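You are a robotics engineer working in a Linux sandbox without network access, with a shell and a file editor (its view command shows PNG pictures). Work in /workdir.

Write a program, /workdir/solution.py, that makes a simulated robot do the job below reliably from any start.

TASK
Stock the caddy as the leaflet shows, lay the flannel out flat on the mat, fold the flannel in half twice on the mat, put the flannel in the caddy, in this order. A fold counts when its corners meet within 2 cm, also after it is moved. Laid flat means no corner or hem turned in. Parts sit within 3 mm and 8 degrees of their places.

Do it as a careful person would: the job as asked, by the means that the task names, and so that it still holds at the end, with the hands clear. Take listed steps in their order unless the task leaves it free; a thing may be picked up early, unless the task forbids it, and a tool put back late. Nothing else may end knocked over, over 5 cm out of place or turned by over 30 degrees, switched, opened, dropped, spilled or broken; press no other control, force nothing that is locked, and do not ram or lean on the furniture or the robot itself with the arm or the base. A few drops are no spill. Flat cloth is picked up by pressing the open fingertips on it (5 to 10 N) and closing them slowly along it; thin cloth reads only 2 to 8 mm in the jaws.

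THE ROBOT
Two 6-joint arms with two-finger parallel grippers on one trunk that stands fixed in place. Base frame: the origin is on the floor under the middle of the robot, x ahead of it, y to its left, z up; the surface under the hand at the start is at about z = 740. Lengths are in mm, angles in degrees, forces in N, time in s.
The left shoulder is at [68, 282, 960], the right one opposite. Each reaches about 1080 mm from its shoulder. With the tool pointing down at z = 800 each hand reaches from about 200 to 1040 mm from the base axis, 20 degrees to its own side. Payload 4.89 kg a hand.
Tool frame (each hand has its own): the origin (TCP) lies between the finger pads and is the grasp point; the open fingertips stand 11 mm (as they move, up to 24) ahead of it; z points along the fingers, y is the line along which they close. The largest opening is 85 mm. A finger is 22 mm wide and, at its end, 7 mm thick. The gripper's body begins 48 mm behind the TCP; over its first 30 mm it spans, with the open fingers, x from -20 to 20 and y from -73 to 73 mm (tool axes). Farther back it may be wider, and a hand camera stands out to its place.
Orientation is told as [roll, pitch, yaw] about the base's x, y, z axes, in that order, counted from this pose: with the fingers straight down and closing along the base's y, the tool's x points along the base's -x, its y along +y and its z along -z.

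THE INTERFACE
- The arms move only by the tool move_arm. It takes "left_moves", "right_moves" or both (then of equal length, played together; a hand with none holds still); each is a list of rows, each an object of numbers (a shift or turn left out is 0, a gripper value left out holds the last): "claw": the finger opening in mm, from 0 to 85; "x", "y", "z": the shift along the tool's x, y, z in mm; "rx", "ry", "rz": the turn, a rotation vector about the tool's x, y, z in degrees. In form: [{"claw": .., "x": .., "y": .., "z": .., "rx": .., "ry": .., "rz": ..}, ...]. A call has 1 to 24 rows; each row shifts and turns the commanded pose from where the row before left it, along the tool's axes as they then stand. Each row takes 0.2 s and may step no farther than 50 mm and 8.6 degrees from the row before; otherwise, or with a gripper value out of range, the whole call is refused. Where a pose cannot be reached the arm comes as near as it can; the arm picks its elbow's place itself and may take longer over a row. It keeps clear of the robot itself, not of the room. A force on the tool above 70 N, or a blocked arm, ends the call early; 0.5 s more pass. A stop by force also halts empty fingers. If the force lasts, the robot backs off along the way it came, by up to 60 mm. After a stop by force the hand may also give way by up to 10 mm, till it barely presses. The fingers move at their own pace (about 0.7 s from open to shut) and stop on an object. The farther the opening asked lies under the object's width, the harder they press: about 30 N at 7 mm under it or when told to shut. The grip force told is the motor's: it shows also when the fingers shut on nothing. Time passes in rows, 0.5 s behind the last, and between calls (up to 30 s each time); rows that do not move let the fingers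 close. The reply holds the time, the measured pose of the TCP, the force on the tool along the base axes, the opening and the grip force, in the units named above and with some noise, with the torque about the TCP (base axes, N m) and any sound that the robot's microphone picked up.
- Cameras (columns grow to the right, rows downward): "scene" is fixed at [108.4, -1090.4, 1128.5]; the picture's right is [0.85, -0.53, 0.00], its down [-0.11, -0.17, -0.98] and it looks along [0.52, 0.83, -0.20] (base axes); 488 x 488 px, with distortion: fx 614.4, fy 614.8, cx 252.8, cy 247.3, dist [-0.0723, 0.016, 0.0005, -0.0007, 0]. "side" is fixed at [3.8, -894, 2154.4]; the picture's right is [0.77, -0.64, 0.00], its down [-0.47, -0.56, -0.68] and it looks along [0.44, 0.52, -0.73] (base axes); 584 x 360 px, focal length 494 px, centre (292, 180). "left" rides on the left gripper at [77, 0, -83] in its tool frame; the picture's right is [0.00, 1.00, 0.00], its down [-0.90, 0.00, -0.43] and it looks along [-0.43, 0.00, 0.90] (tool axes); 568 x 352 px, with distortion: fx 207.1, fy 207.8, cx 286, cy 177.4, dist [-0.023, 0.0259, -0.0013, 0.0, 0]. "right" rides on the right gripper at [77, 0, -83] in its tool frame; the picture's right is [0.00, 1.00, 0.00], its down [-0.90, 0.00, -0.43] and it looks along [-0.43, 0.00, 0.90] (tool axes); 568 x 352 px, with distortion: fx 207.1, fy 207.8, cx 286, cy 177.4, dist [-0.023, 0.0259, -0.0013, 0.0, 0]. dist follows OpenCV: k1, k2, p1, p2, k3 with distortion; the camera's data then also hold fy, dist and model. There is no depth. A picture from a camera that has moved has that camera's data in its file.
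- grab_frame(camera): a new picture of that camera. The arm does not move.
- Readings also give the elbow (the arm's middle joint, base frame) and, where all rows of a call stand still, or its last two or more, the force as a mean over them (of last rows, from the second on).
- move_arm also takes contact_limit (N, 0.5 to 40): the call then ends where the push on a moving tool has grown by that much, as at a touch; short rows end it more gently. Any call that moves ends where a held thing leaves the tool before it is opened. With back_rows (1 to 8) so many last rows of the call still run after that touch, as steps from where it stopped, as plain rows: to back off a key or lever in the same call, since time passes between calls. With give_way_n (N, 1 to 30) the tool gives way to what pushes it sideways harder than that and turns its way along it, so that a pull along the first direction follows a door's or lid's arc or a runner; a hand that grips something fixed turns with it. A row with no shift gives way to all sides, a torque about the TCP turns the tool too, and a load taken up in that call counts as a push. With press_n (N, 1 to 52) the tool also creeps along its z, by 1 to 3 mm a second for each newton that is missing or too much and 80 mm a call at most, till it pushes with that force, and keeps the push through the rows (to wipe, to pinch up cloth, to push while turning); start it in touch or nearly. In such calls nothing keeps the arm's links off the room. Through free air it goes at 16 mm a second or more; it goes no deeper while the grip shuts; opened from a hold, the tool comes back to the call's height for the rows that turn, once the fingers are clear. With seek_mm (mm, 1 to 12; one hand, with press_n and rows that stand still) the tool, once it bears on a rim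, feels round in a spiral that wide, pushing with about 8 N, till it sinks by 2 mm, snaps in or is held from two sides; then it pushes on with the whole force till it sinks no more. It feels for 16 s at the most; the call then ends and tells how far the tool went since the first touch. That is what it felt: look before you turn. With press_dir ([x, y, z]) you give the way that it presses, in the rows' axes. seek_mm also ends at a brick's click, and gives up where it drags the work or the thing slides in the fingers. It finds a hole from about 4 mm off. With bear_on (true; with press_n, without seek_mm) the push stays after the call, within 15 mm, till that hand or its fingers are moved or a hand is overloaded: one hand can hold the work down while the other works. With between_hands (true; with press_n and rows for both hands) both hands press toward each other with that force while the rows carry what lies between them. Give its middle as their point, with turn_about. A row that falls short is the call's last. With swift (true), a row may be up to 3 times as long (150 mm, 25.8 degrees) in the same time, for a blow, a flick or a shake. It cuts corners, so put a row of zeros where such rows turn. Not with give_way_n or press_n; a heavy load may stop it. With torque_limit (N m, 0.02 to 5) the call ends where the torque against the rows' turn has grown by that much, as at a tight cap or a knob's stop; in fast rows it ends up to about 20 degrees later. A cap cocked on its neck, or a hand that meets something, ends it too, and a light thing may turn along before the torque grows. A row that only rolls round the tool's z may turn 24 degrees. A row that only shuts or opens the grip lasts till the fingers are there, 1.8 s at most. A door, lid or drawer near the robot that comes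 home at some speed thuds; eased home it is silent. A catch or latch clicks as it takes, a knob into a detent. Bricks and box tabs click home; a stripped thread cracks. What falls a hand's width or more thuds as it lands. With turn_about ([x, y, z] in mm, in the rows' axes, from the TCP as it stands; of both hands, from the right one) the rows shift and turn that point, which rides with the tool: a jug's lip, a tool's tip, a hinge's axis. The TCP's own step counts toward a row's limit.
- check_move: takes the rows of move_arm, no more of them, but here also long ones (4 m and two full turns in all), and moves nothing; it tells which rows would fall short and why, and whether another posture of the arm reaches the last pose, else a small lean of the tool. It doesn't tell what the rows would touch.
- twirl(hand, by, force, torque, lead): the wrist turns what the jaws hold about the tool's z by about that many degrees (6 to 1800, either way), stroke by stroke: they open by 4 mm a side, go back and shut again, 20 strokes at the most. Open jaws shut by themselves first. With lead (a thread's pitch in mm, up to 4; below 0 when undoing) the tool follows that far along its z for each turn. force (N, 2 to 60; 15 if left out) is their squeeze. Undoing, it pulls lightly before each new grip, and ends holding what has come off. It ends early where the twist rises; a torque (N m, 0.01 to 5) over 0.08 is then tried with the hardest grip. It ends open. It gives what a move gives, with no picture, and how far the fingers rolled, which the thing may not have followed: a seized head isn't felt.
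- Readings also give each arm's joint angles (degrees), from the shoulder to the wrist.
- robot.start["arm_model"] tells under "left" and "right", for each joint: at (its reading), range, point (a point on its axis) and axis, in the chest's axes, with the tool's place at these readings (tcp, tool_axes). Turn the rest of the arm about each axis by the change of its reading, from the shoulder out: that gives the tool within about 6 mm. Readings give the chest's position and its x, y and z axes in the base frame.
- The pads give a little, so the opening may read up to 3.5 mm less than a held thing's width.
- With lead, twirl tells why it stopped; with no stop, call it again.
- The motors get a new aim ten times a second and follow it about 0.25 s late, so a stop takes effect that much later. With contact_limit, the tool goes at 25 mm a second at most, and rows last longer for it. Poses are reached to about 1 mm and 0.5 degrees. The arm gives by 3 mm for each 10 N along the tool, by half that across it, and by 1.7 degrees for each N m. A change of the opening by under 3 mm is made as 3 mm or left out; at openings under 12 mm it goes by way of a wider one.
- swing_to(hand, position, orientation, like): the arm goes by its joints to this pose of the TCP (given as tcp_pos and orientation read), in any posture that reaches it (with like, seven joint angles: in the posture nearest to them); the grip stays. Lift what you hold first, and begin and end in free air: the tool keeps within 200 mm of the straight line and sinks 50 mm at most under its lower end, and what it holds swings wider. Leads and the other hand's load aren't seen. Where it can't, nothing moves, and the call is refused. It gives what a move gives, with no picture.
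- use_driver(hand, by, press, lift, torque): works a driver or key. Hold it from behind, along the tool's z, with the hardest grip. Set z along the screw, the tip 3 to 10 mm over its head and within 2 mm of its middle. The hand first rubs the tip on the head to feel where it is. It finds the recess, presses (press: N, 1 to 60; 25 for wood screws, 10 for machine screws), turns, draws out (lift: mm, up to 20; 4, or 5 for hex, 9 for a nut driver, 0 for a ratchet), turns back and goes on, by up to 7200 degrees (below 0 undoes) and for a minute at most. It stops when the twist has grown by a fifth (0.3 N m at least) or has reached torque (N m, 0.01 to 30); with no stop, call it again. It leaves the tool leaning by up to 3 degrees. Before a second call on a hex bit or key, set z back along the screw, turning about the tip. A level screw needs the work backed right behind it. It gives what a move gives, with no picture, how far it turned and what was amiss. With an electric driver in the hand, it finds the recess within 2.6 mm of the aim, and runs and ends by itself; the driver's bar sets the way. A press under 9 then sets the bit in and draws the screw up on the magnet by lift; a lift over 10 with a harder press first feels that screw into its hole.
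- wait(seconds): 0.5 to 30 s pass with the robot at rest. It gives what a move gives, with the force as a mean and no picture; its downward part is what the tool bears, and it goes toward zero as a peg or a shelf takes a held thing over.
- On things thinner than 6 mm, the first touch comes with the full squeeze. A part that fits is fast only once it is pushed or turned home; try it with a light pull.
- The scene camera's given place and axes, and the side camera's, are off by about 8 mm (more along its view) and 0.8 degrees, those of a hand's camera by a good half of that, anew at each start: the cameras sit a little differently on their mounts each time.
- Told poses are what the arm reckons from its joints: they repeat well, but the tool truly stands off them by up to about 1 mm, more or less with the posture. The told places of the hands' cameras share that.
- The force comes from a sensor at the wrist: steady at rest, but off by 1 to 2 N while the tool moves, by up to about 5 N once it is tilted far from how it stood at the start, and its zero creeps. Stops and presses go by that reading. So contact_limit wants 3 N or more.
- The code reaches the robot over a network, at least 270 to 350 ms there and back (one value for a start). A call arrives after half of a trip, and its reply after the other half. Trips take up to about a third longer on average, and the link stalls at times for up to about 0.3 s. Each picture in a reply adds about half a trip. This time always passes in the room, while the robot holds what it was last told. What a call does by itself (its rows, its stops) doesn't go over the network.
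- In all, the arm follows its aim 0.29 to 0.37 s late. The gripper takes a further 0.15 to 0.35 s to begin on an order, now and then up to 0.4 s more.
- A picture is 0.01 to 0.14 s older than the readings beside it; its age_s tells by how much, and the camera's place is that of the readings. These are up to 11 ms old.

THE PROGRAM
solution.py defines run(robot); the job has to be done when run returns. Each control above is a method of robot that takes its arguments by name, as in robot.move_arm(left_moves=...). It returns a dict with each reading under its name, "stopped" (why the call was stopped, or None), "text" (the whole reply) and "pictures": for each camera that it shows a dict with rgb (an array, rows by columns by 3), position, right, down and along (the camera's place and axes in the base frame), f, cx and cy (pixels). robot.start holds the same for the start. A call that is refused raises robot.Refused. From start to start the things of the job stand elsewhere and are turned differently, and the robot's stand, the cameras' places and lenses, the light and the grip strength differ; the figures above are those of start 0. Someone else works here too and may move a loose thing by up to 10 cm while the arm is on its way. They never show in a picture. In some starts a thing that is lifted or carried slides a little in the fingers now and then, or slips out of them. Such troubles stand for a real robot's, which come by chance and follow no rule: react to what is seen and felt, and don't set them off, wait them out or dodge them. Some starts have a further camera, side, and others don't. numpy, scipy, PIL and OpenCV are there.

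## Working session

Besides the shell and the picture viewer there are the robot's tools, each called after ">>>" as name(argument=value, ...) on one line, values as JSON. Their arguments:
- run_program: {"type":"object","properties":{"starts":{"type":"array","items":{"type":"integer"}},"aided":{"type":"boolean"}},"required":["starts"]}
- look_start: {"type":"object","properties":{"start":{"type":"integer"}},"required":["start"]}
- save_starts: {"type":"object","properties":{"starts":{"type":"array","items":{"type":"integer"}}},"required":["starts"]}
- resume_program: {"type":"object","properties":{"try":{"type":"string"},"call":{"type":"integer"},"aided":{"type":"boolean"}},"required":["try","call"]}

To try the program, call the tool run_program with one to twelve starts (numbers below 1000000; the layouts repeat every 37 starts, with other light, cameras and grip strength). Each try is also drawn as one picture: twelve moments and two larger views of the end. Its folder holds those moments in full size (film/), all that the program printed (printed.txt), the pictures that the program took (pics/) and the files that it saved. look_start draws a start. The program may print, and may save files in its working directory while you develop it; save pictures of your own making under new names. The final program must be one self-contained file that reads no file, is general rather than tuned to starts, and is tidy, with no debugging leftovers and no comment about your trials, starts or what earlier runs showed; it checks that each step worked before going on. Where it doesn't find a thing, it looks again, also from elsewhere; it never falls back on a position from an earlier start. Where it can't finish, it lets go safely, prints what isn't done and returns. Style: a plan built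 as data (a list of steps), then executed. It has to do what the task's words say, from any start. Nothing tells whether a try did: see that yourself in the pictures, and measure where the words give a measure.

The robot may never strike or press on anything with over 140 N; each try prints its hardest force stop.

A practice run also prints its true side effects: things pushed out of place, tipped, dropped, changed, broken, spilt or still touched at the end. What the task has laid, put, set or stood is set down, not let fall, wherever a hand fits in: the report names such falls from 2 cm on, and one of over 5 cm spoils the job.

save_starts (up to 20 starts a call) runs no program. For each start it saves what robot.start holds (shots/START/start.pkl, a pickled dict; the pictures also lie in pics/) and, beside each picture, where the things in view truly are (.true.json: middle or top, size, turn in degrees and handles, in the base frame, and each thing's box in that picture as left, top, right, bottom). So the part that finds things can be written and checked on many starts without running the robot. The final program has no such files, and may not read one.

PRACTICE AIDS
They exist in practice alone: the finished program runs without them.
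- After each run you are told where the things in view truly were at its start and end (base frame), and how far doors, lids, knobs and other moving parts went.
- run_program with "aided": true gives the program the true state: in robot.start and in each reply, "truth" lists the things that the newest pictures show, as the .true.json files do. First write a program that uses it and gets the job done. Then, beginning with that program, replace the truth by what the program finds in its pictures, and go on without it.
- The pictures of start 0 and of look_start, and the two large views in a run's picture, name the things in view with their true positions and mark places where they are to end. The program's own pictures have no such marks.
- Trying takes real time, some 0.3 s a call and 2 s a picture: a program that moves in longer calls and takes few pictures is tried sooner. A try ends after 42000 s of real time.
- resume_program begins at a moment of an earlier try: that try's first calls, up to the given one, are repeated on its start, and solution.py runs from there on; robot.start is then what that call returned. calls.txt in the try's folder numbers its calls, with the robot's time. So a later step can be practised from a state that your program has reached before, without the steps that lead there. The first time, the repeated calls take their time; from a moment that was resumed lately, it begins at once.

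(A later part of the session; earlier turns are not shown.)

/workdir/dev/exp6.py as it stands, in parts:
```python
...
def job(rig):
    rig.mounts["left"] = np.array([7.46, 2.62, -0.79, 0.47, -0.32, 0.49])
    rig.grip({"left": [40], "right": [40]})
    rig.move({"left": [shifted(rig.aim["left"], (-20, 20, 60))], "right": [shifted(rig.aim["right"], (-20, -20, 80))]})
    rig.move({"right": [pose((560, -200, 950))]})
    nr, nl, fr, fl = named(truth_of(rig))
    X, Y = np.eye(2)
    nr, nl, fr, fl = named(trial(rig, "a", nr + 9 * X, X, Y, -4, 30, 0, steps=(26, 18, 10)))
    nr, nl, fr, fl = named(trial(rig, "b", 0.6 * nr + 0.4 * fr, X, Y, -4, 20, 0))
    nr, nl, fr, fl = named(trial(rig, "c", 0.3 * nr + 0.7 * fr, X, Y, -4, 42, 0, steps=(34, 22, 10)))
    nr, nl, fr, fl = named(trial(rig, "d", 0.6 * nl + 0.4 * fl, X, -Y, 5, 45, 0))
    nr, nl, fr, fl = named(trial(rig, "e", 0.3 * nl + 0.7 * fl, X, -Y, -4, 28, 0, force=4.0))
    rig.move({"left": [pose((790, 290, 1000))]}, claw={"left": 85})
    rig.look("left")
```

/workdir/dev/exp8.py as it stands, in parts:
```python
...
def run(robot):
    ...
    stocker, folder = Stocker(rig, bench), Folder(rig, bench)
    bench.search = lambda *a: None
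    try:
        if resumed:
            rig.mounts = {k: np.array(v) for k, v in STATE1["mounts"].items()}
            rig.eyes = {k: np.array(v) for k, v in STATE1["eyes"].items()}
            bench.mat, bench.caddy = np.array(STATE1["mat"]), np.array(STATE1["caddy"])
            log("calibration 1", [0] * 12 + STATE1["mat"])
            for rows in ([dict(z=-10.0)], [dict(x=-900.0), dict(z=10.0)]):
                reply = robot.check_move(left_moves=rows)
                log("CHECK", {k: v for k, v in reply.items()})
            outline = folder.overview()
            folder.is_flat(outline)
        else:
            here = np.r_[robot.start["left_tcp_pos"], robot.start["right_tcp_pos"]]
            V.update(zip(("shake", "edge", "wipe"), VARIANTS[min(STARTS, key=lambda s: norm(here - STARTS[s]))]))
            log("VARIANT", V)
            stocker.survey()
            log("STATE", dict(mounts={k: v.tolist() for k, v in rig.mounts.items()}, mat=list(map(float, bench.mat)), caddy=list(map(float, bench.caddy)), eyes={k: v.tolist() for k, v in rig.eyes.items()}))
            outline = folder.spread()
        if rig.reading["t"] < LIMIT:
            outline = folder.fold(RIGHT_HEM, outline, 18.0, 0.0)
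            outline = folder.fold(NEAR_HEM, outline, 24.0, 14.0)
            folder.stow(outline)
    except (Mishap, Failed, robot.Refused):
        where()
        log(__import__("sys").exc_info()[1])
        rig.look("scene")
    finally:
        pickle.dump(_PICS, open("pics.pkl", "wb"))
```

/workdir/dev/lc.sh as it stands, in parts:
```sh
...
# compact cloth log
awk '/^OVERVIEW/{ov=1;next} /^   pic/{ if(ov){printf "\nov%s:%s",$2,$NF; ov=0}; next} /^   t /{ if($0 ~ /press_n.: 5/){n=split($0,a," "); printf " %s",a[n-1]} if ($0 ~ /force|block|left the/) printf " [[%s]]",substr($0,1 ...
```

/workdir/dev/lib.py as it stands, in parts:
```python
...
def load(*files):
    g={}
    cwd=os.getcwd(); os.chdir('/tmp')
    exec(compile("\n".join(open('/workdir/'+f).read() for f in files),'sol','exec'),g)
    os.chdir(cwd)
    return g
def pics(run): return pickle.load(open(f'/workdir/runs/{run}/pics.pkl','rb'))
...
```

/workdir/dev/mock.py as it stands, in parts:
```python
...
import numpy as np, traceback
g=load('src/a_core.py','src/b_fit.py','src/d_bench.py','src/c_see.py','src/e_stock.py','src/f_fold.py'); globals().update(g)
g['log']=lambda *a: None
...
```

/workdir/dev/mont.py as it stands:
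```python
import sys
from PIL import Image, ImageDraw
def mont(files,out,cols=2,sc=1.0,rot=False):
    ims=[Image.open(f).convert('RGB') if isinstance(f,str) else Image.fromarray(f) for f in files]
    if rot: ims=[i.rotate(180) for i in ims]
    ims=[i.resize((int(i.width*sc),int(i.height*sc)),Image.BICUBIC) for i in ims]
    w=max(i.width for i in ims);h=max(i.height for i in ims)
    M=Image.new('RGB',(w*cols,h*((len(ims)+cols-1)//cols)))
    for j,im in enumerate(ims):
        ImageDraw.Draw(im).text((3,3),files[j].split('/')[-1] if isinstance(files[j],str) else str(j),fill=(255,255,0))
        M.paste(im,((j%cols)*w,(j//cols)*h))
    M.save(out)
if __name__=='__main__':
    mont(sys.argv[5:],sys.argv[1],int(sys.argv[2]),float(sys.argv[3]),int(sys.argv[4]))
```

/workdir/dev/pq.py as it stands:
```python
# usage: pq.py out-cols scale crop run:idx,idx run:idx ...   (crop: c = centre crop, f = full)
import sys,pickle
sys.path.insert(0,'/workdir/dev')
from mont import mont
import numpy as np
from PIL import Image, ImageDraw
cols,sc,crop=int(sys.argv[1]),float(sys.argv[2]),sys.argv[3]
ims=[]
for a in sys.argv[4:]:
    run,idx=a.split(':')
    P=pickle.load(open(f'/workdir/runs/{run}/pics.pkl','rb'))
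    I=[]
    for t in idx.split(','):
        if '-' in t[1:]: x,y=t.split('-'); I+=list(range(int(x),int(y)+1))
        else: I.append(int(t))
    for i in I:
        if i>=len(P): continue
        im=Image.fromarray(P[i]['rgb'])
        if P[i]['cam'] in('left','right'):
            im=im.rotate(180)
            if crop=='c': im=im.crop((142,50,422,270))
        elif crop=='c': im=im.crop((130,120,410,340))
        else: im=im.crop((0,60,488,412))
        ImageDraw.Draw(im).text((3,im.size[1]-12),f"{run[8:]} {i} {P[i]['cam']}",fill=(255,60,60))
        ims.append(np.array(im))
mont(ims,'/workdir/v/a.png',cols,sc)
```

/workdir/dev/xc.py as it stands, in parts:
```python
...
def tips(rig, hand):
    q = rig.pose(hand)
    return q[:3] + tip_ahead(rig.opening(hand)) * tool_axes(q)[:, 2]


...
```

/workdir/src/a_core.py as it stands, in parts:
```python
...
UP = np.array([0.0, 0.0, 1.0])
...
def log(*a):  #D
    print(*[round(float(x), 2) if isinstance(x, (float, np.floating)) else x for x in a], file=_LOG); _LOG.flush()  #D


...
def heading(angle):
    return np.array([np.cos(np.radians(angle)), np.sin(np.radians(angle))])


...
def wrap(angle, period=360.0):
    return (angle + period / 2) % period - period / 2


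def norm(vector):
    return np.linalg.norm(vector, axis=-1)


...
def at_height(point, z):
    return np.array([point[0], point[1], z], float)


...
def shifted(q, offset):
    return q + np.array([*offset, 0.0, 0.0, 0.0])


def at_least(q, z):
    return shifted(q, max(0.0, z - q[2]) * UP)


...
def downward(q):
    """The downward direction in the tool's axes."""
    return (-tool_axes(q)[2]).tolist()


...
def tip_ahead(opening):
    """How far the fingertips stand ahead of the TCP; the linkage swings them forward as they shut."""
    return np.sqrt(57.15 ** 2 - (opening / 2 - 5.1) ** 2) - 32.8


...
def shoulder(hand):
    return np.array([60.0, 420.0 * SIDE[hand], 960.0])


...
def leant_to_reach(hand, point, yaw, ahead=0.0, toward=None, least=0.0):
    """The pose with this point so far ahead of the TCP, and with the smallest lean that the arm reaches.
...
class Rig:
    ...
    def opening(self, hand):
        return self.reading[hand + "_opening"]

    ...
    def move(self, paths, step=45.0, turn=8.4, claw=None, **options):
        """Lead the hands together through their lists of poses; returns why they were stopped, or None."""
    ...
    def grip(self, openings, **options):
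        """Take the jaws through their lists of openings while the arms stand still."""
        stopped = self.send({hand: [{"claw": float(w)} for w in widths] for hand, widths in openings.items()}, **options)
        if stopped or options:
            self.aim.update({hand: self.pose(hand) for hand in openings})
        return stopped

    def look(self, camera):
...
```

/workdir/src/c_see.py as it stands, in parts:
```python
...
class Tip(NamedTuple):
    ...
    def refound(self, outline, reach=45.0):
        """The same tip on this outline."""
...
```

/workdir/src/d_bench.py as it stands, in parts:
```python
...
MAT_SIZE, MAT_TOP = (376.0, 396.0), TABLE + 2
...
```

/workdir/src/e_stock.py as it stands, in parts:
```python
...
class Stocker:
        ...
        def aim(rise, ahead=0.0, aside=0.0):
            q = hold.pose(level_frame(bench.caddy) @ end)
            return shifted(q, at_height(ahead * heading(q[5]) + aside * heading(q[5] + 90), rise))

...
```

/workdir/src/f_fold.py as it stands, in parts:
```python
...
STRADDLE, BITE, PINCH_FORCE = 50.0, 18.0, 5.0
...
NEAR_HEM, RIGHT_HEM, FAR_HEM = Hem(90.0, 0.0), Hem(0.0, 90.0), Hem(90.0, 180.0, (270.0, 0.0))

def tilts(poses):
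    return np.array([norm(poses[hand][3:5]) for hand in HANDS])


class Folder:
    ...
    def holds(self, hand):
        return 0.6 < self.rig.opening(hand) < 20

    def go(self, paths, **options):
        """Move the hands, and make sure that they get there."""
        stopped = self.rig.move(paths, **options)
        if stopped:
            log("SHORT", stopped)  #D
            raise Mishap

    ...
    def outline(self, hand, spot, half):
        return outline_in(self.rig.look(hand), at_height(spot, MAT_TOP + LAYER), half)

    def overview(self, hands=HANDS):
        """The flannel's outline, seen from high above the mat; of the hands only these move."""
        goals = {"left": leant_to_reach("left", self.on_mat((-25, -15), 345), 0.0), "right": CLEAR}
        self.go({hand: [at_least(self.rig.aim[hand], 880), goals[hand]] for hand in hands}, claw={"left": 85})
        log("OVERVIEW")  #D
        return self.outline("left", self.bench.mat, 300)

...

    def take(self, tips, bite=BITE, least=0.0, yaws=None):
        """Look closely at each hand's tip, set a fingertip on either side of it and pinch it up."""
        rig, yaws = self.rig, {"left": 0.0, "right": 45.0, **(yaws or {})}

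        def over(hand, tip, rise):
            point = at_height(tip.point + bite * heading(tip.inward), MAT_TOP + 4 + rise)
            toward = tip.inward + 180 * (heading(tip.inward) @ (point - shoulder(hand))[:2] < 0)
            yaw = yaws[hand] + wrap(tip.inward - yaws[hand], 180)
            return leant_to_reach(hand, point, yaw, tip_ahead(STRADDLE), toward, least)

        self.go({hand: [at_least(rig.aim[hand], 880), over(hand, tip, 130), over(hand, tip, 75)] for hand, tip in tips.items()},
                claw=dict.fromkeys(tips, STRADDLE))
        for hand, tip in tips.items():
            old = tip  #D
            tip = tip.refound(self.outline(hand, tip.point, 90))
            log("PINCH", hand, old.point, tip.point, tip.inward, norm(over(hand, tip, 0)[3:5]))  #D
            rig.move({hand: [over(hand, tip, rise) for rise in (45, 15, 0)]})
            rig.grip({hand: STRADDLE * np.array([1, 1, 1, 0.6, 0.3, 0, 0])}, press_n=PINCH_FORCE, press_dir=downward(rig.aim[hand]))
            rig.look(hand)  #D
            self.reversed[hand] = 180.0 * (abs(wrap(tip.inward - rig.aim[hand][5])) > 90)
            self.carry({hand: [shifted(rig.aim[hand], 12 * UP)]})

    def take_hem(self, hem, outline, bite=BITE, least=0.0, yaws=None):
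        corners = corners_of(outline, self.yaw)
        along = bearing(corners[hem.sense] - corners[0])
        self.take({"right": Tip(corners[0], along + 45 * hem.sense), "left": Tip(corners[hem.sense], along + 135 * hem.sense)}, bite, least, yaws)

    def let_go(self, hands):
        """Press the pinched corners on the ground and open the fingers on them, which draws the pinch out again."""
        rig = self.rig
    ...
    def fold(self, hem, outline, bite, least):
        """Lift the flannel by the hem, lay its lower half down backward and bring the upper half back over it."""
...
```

```bash
cd /workdir && cp src/f_fold.py dev/f_fold_v4.txt && python - <<'EOF'
p='src/f_fold.py'; s=open(p).read()
s=s.replace('''        rig, yaws = self.rig, {"left": 0.0, "right": 45.0, **(yaws or {})}
''','''        rig, yaws, straddle = self.rig, {"left": 0.0, "right": 45.0, **(yaws or {})}, 20 + 1.6 * bite
''')
s=s.replace("tip_ahead(STRADDLE), toward, least)","tip_ahead(straddle), toward, least)")
s=s.replace("claw=dict.fromkeys(tips, STRADDLE))","claw=dict.fromkeys(tips, straddle))")
s=s.replace("rig.grip({hand: STRADDLE * np.array(","rig.grip({hand: straddle * np.array(")
open(p,'w').write(s)
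p='dev/exp8.py'; s=open(p).read()
a=s.index("            for rows in ([dict(z=-10.0)]"); b=s.index("            outline = folder.overview()")
s=s[:a]+'''            rig.grip({"left": [40], "right": [40]})
            rig.move({"left": [shifted(rig.aim["left"], (-20, 20, 60))], "right": [shifted(rig.aim["right"], (-20, -20, 80))]})
'''+s[b:]
s=s.replace("folder.fold(RIGHT_HEM, outline, 18.0, 0.0)","folder.fold(RIGHT_HEM, outline, 9.0, 0.0)").replace("folder.fold(NEAR_HEM, outline, 24.0, 14.0)","folder.fold(NEAR_HEM, outline, 18.0, 14.0)")
open(p,'w').write(s)
EOF
dev/build.sh src/a_core.py src/b_fit.py src/d_bench.py src/c_see.py src/e_stock.py src/f_fold.py dev/exp8.py && python -c "import solution" && rm -f log.txt
```

```text
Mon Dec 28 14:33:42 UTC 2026
```

>>> resume_program(try="007_start1", call=51, aided=true)

```text
start 1: the program ran to its end; ended at 145 s after 17 calls; force stops 0; side effects: pk flannel is still touched; picture: runs/022_start1/film.png
truly, at the start (base frame, mm): red compound stick middle [997.0, -211.0, 771.0], turned 40.0 degrees; green compound stick middle [843.0, -218.0, 771.0], turned 55.0 degrees; white compound stick middle [751.0, -326.0, 771.0], turned 105.0 degrees; felt drum middle [999.0, -302.0, 754.0], turned 20.0 degrees; felt drum middle [736.0, -191.0, 754.0], turned 3.0 degrees; polish pot middle [859.0, -400.0, 764.0], turned 156.0 degrees; flannel middle [847.0, 331.0, 765.0], its own corners [[851.0, 435.0, 763.0], [825.0, 343.0, 743.0], [818.0, 210.0, 743.0], [904.0, 341.0, 743.0]], 18% lying open; mat top [833.0, 305.0, 742.0], turned -90.0 degrees; caddy top [781.0, -40.0, 746.0], turned -90.0 degrees
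truly, at the end (base frame, mm): red compound stick middle [997.0, -211.0, 771.0], turned 40.0 degrees; green compound stick middle [843.0, -218.0, 771.0], turned 55.0 degrees; white compound stick middle [751.0, -326.0, 771.0], turned 105.0 degrees; felt drum middle [999.0, -302.0, 754.0], turned 20.0 degrees; felt drum middle [736.0, -191.0, 754.0], turned 3.0 degrees; polish pot middle [859.0, -400.0, 764.0], turned 156.0 degrees; flannel middle [784.0, 284.0, 744.0], its own corners [[628.0, 128.0, 756.0], [649.0, 429.0, 768.0], [939.0, 436.0, 752.0], [939.0, 127.0, 746.0]], 95% lying open; mat top [833.0, 305.0, 742.0], turned -90.0 degrees; caddy top [781.0, -40.0, 746.0], turned -90.0 degrees; polishing caddy middle [813.0, -40.0, 764.0], turned -90.0 degrees; caddy leaflet middle [1171.0, -107.0, 873.0], turned -98.0 degrees
```

```bash
cd /workdir; cut -c1-230 runs/022_start1/log.txt | sed 's/np.float64//g' | tail -24; python dev/pq.py 6 1 c 022_start1:0-5
```

```text
   t 110.3 w 34 n 1   L [666.7 403.8 769.8   0.5  -0.5 -49.9] F[-0.2  0.6 -0.9] o40.3 g0.1 R [667.1 133.6 771.7   0.    0.6  50.4] F[0.  0.2 0.2] o40.0 g0.1
   t 111.7 w 7 n 2   L [647.8 427.8 828.3   0.4   0.5 -50.4] F[-0.2  0.3 -0.7] o40.3 g0.0 R [648.  108.4 849.1   0.2   0.2  49.9] F[0.5 1.  0. ] o40.0 g0.1
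   t 114.4 w 6 n 9   L [ 808.6  287.  1082.4   -0.5    0.8   -0.1] F[ 0.   0.6 -0.9] o84.9 g0.1 R [ 600.  -122.2  949.7   -0.1    0.1   19.7] F[0.9 0.2 0.6] o40.0 g0.1
   ASTRAY left [ 2.2 -1.8 -4.6 -0.5  0.8 -0.1] ["left joints allow a turn about the tool's z of: [170.0, -170.0]"]
OVERVIEW
   pic 0 left [[631, 133, 741], [649, 428, 768], [936, 442, 752], [943, 132, 746]] 768.0 0.98
FLAT? 1.06 [303.4 307.5 291.8 299.5] 11.58
   t 120.5 w 7 n 20   R [643.2 139.  843.3  -0.   -0.1  44.5] F[-0.3  0.7  0.9] o34.7 g0.1 L [931.4 141.2 843.8   2.7  -2.8 134.7] F[ 0.2  0.5 -0.5] o34.7 g0.1
   pic 1 right [[631, 133, 741], [649, 428, 768], [936, 442, 752], [943, 132, 746]] 768.0 0.98
PINCH right [635.3 134.9] [631.5 131.1] 44.65 0.0
   t 122.7 w 4 n 3   R [637.7 137.9 768.8  -0.   -0.1  44.5] F[0.7 0.3 1. ] o34.7 g0.1
   t 130.5 w 49 n 7 {'press_n': 5.0, 'press_dir': [-0.0, -0.0, 1.0]}  R [638.8 137.7 767.2   0.2  -0.2  44.3] F[1.6 0.5 3.9] o2.5 g10.8
   pic 2 right [[629, 128, 746], [650, 427, 769], [936, 442, 752], [938, 131, 746]] 769.0 0.96
   t 132.2 w 8 n 1   R [637.7 137.5 776.8   0.2  -0.2  44.3] F[ 0.4  0.5 -0.1] o2.5 g11.1
   pic 3 left [[628, 128, 756], [650, 426, 769], [936, 442, 752], [938, 131, 746]] 769.0 0.96
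PINCH left [938.7 133.1] [937.1 132.6] 134.65 0.0
   t 134.3 w 11 n 3   L [930.7 139.2 769.    0.1  -0.3 134.6] F[-0.1  0.4 -0.2] o34.7 g0.0
   t 142.6 w 58 n 7 {'press_n': 5.0, 'press_dir': [-0.0, -0.0, 1.0]}  L [931.7 139.  767.3   0.4  -0.2 134.6] F[-1.6  1.1  4.8] o0.0 g10.9
   pic 4 left [[628, 128, 756], [649, 429, 768], [939, 436, 752], [940, 127, 743]] 768.0 0.94
   t 144.2 w 11 n 1  stopped in row 1 (left hand): the held thing left the tool; the commanded pose is now the measured one L [931.4 139.1 775.6   0.3  -0.3 134.6] F[ 0.2  0.5 -1.2] o0.0 g11.2
SHORT stopped in row 1 (left hand): the held thing left the tool; the commanded pose is now the measured one
MISHAP run:1604 < fold:1521 < take_hem:1313 < take:1308 < carry:1271 < go:1267

   pic 5 scene [[628, 128, 756], [649, 429, 768], [939, 436, 752], [939, 127, 746]] 768.0 0.95
```

View /workdir/v/a.png

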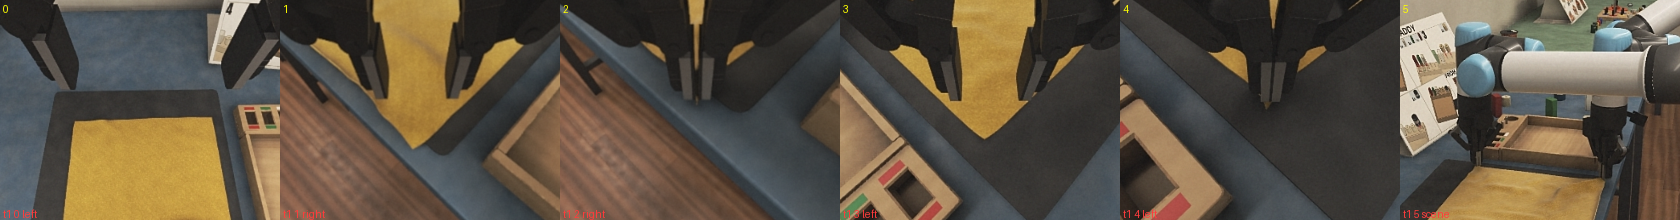

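```bash
cd /workdir && python - <<'EOF'
p='src/f_fold.py'; s=open(p).read()
a=s.index("    def take(self"); b=s.index("    def take_hem(")
s=s[:a]+'''    def take(self, tips, bite=BITE, least=0.0, yaws=None):
        """Look closely at each hand's tip, set a fingertip on either side of it and pinch it up."""
        rig, yaws = self.rig, {"left": 0.0, "right": 45.0, **(yaws or {})}

        def over(hand, tip, rise, bite=bite):
            point = at_height(tip.point + bite * heading(tip.inward), MAT_TOP + 4 + rise)
            toward = tip.inward + 180 * (heading(tip.inward) @ (point - shoulder(hand))[:2] < 0)
            yaw = yaws[hand] + wrap(tip.inward - yaws[hand], 180)
            return leant_to_reach(hand, point, yaw, tip_ahead(straddle(bite)), toward, least)

        self.go({hand: [at_least(rig.aim[hand], 880), over(hand, tip, 130), over(hand, tip, 75)] for hand, tip in tips.items()},
                claw=dict.fromkeys(tips, straddle(bite)))
        for hand, tip in tips.items():
            for depth in (bite, bite + 4, bite + 8):
                old = tip  #D
                tip = tip.refound(self.outline(hand, tip.point, 90))
                log("PINCH", hand, old.point, tip.point, tip.inward, norm(over(hand, tip, 0)[3:5]))  #D
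                self.go({hand: [over(hand, tip, rise, depth) for rise in (45, 15, 0)]})
                rig.grip({hand: straddle(depth) * np.array([1, 1, 1, 0.6, 0.3, 0, 0])}, press_n=PINCH_FORCE, press_dir=downward(rig.aim[hand]))
                rig.look(hand)  #D
                rig.move({hand: [shifted(rig.aim[hand], 12 * UP)]})
                if self.holds(hand):
                    break
                self.go({hand: [over(hand, tip, 75)]}, claw={hand: straddle(depth + 4)})
            else:
                raise Mishap
            self.reversed[hand] = 180.0 * (abs(wrap(tip.inward - rig.aim[hand][5])) > 90)

'''+s[b:]
s=s.replace('''def tilts(poses):''','''def straddle(bite):
    """The opening with which both fingertips come down on a corner that they take so far from its point."""
    return 8 + 2.3 * bite


def tilts(poses):''')
s=s.replace("return 0.6 < self.rig.opening(hand) < 20","return 1.0 < self.rig.opening(hand) < 20")
open(p,'w').write(s)
p='dev/exp8.py'; s=open(p).read()
s=s.replace("folder.fold(RIGHT_HEM, outline, 9.0, 0.0)","folder.fold(RIGHT_HEM, outline, 13.0, 0.0)")
open(p,'w').write(s)
EOF
dev/build.sh src/a_core.py src/b_fit.py src/d_bench.py src/c_see.py src/e_stock.py src/f_fold.py dev/exp8.py && python -c "import solution" && rm -f log.txt
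```

```text
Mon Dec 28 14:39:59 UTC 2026
```

>>> resume_program(try="007_start1", call=51, aided=true)

```text
start 1: the program ran to its end; ended at 241 s after 66 calls; force stops 0; side effects: none; picture: runs/023_start1/film.png
truly, at the start (base frame, mm): red compound stick middle [997.0, -211.0, 771.0], turned 40.0 degrees; green compound stick middle [843.0, -218.0, 771.0], turned 55.0 degrees; white compound stick middle [751.0, -326.0, 771.0], turned 105.0 degrees; felt drum middle [999.0, -302.0, 754.0], turned 20.0 degrees; felt drum middle [736.0, -191.0, 754.0], turned 3.0 degrees; polish pot middle [859.0, -400.0, 764.0], turned 156.0 degrees; flannel middle [847.0, 331.0, 765.0], its own corners [[851.0, 435.0, 763.0], [825.0, 343.0, 743.0], [818.0, 210.0, 743.0], [904.0, 341.0, 743.0]], 18% lying open; mat top [833.0, 305.0, 742.0], turned -90.0 degrees; caddy top [781.0, -40.0, 746.0], turned -90.0 degrees
truly, at the end (base frame, mm): red compound stick middle [997.0, -211.0, 771.0], turned 40.0 degrees; green compound stick middle [843.0, -218.0, 771.0], turned 55.0 degrees; white compound stick middle [751.0, -326.0, 771.0], turned 105.0 degrees; felt drum middle [999.0, -302.0, 754.0], turned 20.0 degrees; felt drum middle [736.0, -191.0, 754.0], turned 3.0 degrees; polish pot middle [859.0, -400.0, 764.0], turned 156.0 degrees; flannel middle [762.0, 151.0, 754.0], its own corners [[672.0, 85.0, 754.0], [687.0, 99.0, 747.0], [669.0, 91.0, 744.0], [818.0, 102.0, 747.0]], 24% lying open; mat top [833.0, 305.0, 742.0], turned -90.0 degrees; caddy top [784.0, -48.0, 746.0], turned -88.0 degrees; polishing caddy middle [816.0, -47.0, 764.0], turned -88.0 degrees
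```

```bash
cd /workdir; grep -v "^   t \|ASTRAY" runs/023_start1/log.txt | cut -c1-200 | sed 's/np.float64//g' | tail -n +3; python dev/pq.py 7 0.9 c 023_start1:1-30
```

```text
   pic 0 left [[631, 133, 741], [650, 427, 769], [936, 442, 752], [943, 132, 746]] 769.0 0.98
FLAT? 1.06 [302.6 307.5 291.5 299.5] 11.92
   pic 1 right [[631, 133, 741], [650, 427, 769], [936, 442, 752], [943, 132, 746]] 769.0 0.98
PINCH right [635.6 134.7] [631.3 130.4] 44.82 0.0
   pic 2 right [[630, 129, 748], [650, 426, 769], [936, 442, 752], [935, 130, 746]] 769.0 0.95
   pic 3 left [[629, 129, 758], [650, 426, 769], [936, 442, 752], [933, 130, 746]] 769.0 0.95
PINCH left [938.2 133.7] [932.9 132.5] 134.82 0.0
   pic 4 left [[629, 129, 758], [649, 428, 769], [938, 438, 752], [935, 127, 743]] 769.0 0.94
   pic 5 left [[629, 129, 758], [649, 428, 769], [938, 438, 752], [934, 126, 746]] 769.0 0.94
PINCH left [932.9 132.5] [932.3 130.5] 134.82 0.0
   pic 6 left [[629, 129, 758], [653, 431, 767], [944, 421, 751], [932, 131, 752]] 767.0 0.9
STRETCH 283.18 [0.0, 0.5, 2.9]
   pic 7 scene [[662, 116, 1047], [677, 173, 793], [957, 124, 778], [961, 116, 1065]] 1071.0 0.13
   pic 8 right [[661, 194, 816], [685, 186, 748], [959, 139, 743], [964, 196, 824]] 828.0 0.46
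   pic 9 left [[661, 195, 816], [685, 186, 748], [959, 139, 743], [964, 196, 824]] 828.0 0.46
GOALS [684.9 173.1] [958.1 142.1] [21.  24.9] [-5.2 -5.3] 280.98 274.95
   pic 10 left [[670, 173, 758], [684, 186, 744], [959, 138, 743], [972, 140, 764]] 769.0 0.45
   pic 11 right [[670, 173, 758], [684, 186, 744], [959, 138, 743], [971, 140, 764]] 769.0 0.45
   pic 12 left [[663, 183, 758], [683, 185, 745], [959, 136, 743], [963, 134, 753]] 769.0 0.47
   pic 13 right [[663, 183, 758], [683, 185, 745], [959, 136, 743], [963, 134, 753]] 769.0 0.47
OVERVIEW
   pic 14 left [[663, 183, 758], [683, 185, 745], [959, 136, 743], [963, 134, 753]] 769.0 0.47
FOLDED [299.7 140.6 319.4 115.9] 15.71
   pic 15 right [[663, 183, 758], [683, 185, 745], [959, 136, 743], [963, 134, 753]] 769.0 0.47
PINCH right [664.2 181.7] [665.4 183.9] 47.68 14.0
   pic 16 right [[667, 183, 765], [676, 193, 743], [940, 127, 743], [946, 125, 753]] 776.0 0.44
   pic 17 left [[666, 183, 775], [675, 193, 753], [939, 127, 743], [946, 124, 753]] 781.0 0.44
PINCH left [658.8 297.4] [658.3 289.4] -42.32 14.0
   pic 18 left [[666, 183, 775], [675, 193, 753], [938, 129, 743], [946, 128, 752]] 782.0 0.41
STRETCH 77.07 [0.0, 6.4]
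   pic 19 scene [[650, 121, 1072], [659, 131, 1050], [619, 101, 784], [706, 94, 800]] 1079.0 0.1
   pic 20 right [[730, 120, 837], [739, 130, 814], [670, 93, 750], [818, 102, 748]] 843.0 0.25
   pic 21 left [[730, 120, 837], [739, 130, 814], [670, 93, 750], [818, 102, 748]] 843.0 0.25
GOALS [670.   95.4] [705.7 200. ] [-15. -28.] [ 20.4 -19. ] 70.15 110.52
   pic 22 left [[671, 99, 773], [683, 106, 751], [670, 92, 750], [818, 102, 747]] 785.0 0.23
   pic 23 right [[671, 99, 773], [682, 106, 751], [670, 92, 750], [818, 102, 747]] 785.0 0.23
   pic 24 left [[672, 85, 754], [687, 99, 747], [669, 91, 744], [818, 102, 747]] 791.0 0.24
   pic 25 right [[672, 85, 754], [687, 99, 747], [669, 91, 744], [818, 102, 747]] 791.0 0.24
SHORT fell short
MISHAP run:1616 < fold:1555 < overview:1287 < go:1272

   pic 26 scene [[672, 85, 754], [687, 99, 747], [669, 91, 744], [818, 102, 747]] 791.0 0.24
```

View /workdir/v/a.png

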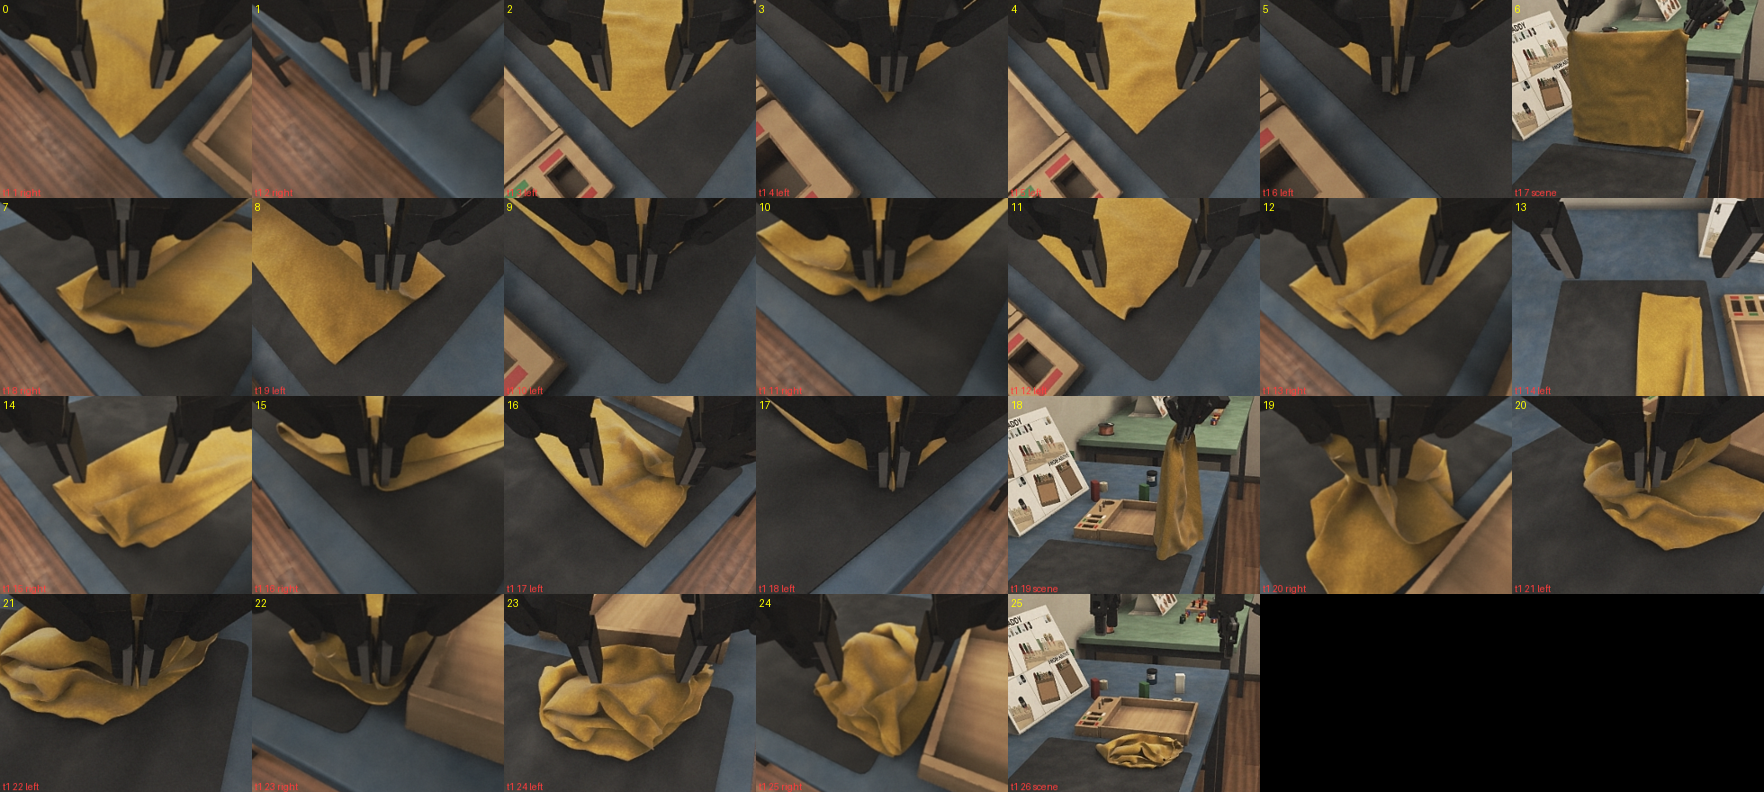

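```bash
cd /workdir && grep "TRIAL\|HELD\|pic" runs/011_start1/log.txt | awk '/pic/{printf "%s ",$2;next}{printf "\n%s: ",$0}'; echo; python - <<'EOF'
import sys,pickle
sys.path.insert(0,'dev')
from mont import mont
import numpy as np
from PIL import Image, ImageDraw
P=pickle.load(open('runs/011_start1/pics.pkl','rb')); ims=[]
for i,p in enumerate(P):
    im=Image.fromarray(p['rgb']).rotate(180).crop((202,90,362,220)).resize((240,195),Image.BICUBIC)
    ImageDraw.Draw(im).text((3,180),str(i),fill=(255,60,60)); ims.append(np.array(im))
mont(ims[1:],'v/a.png',8,1)
EOF
```

```text
0 1 2 3 4 5 6 7 8 9 10 11 12 13 14 15 16 17 
```

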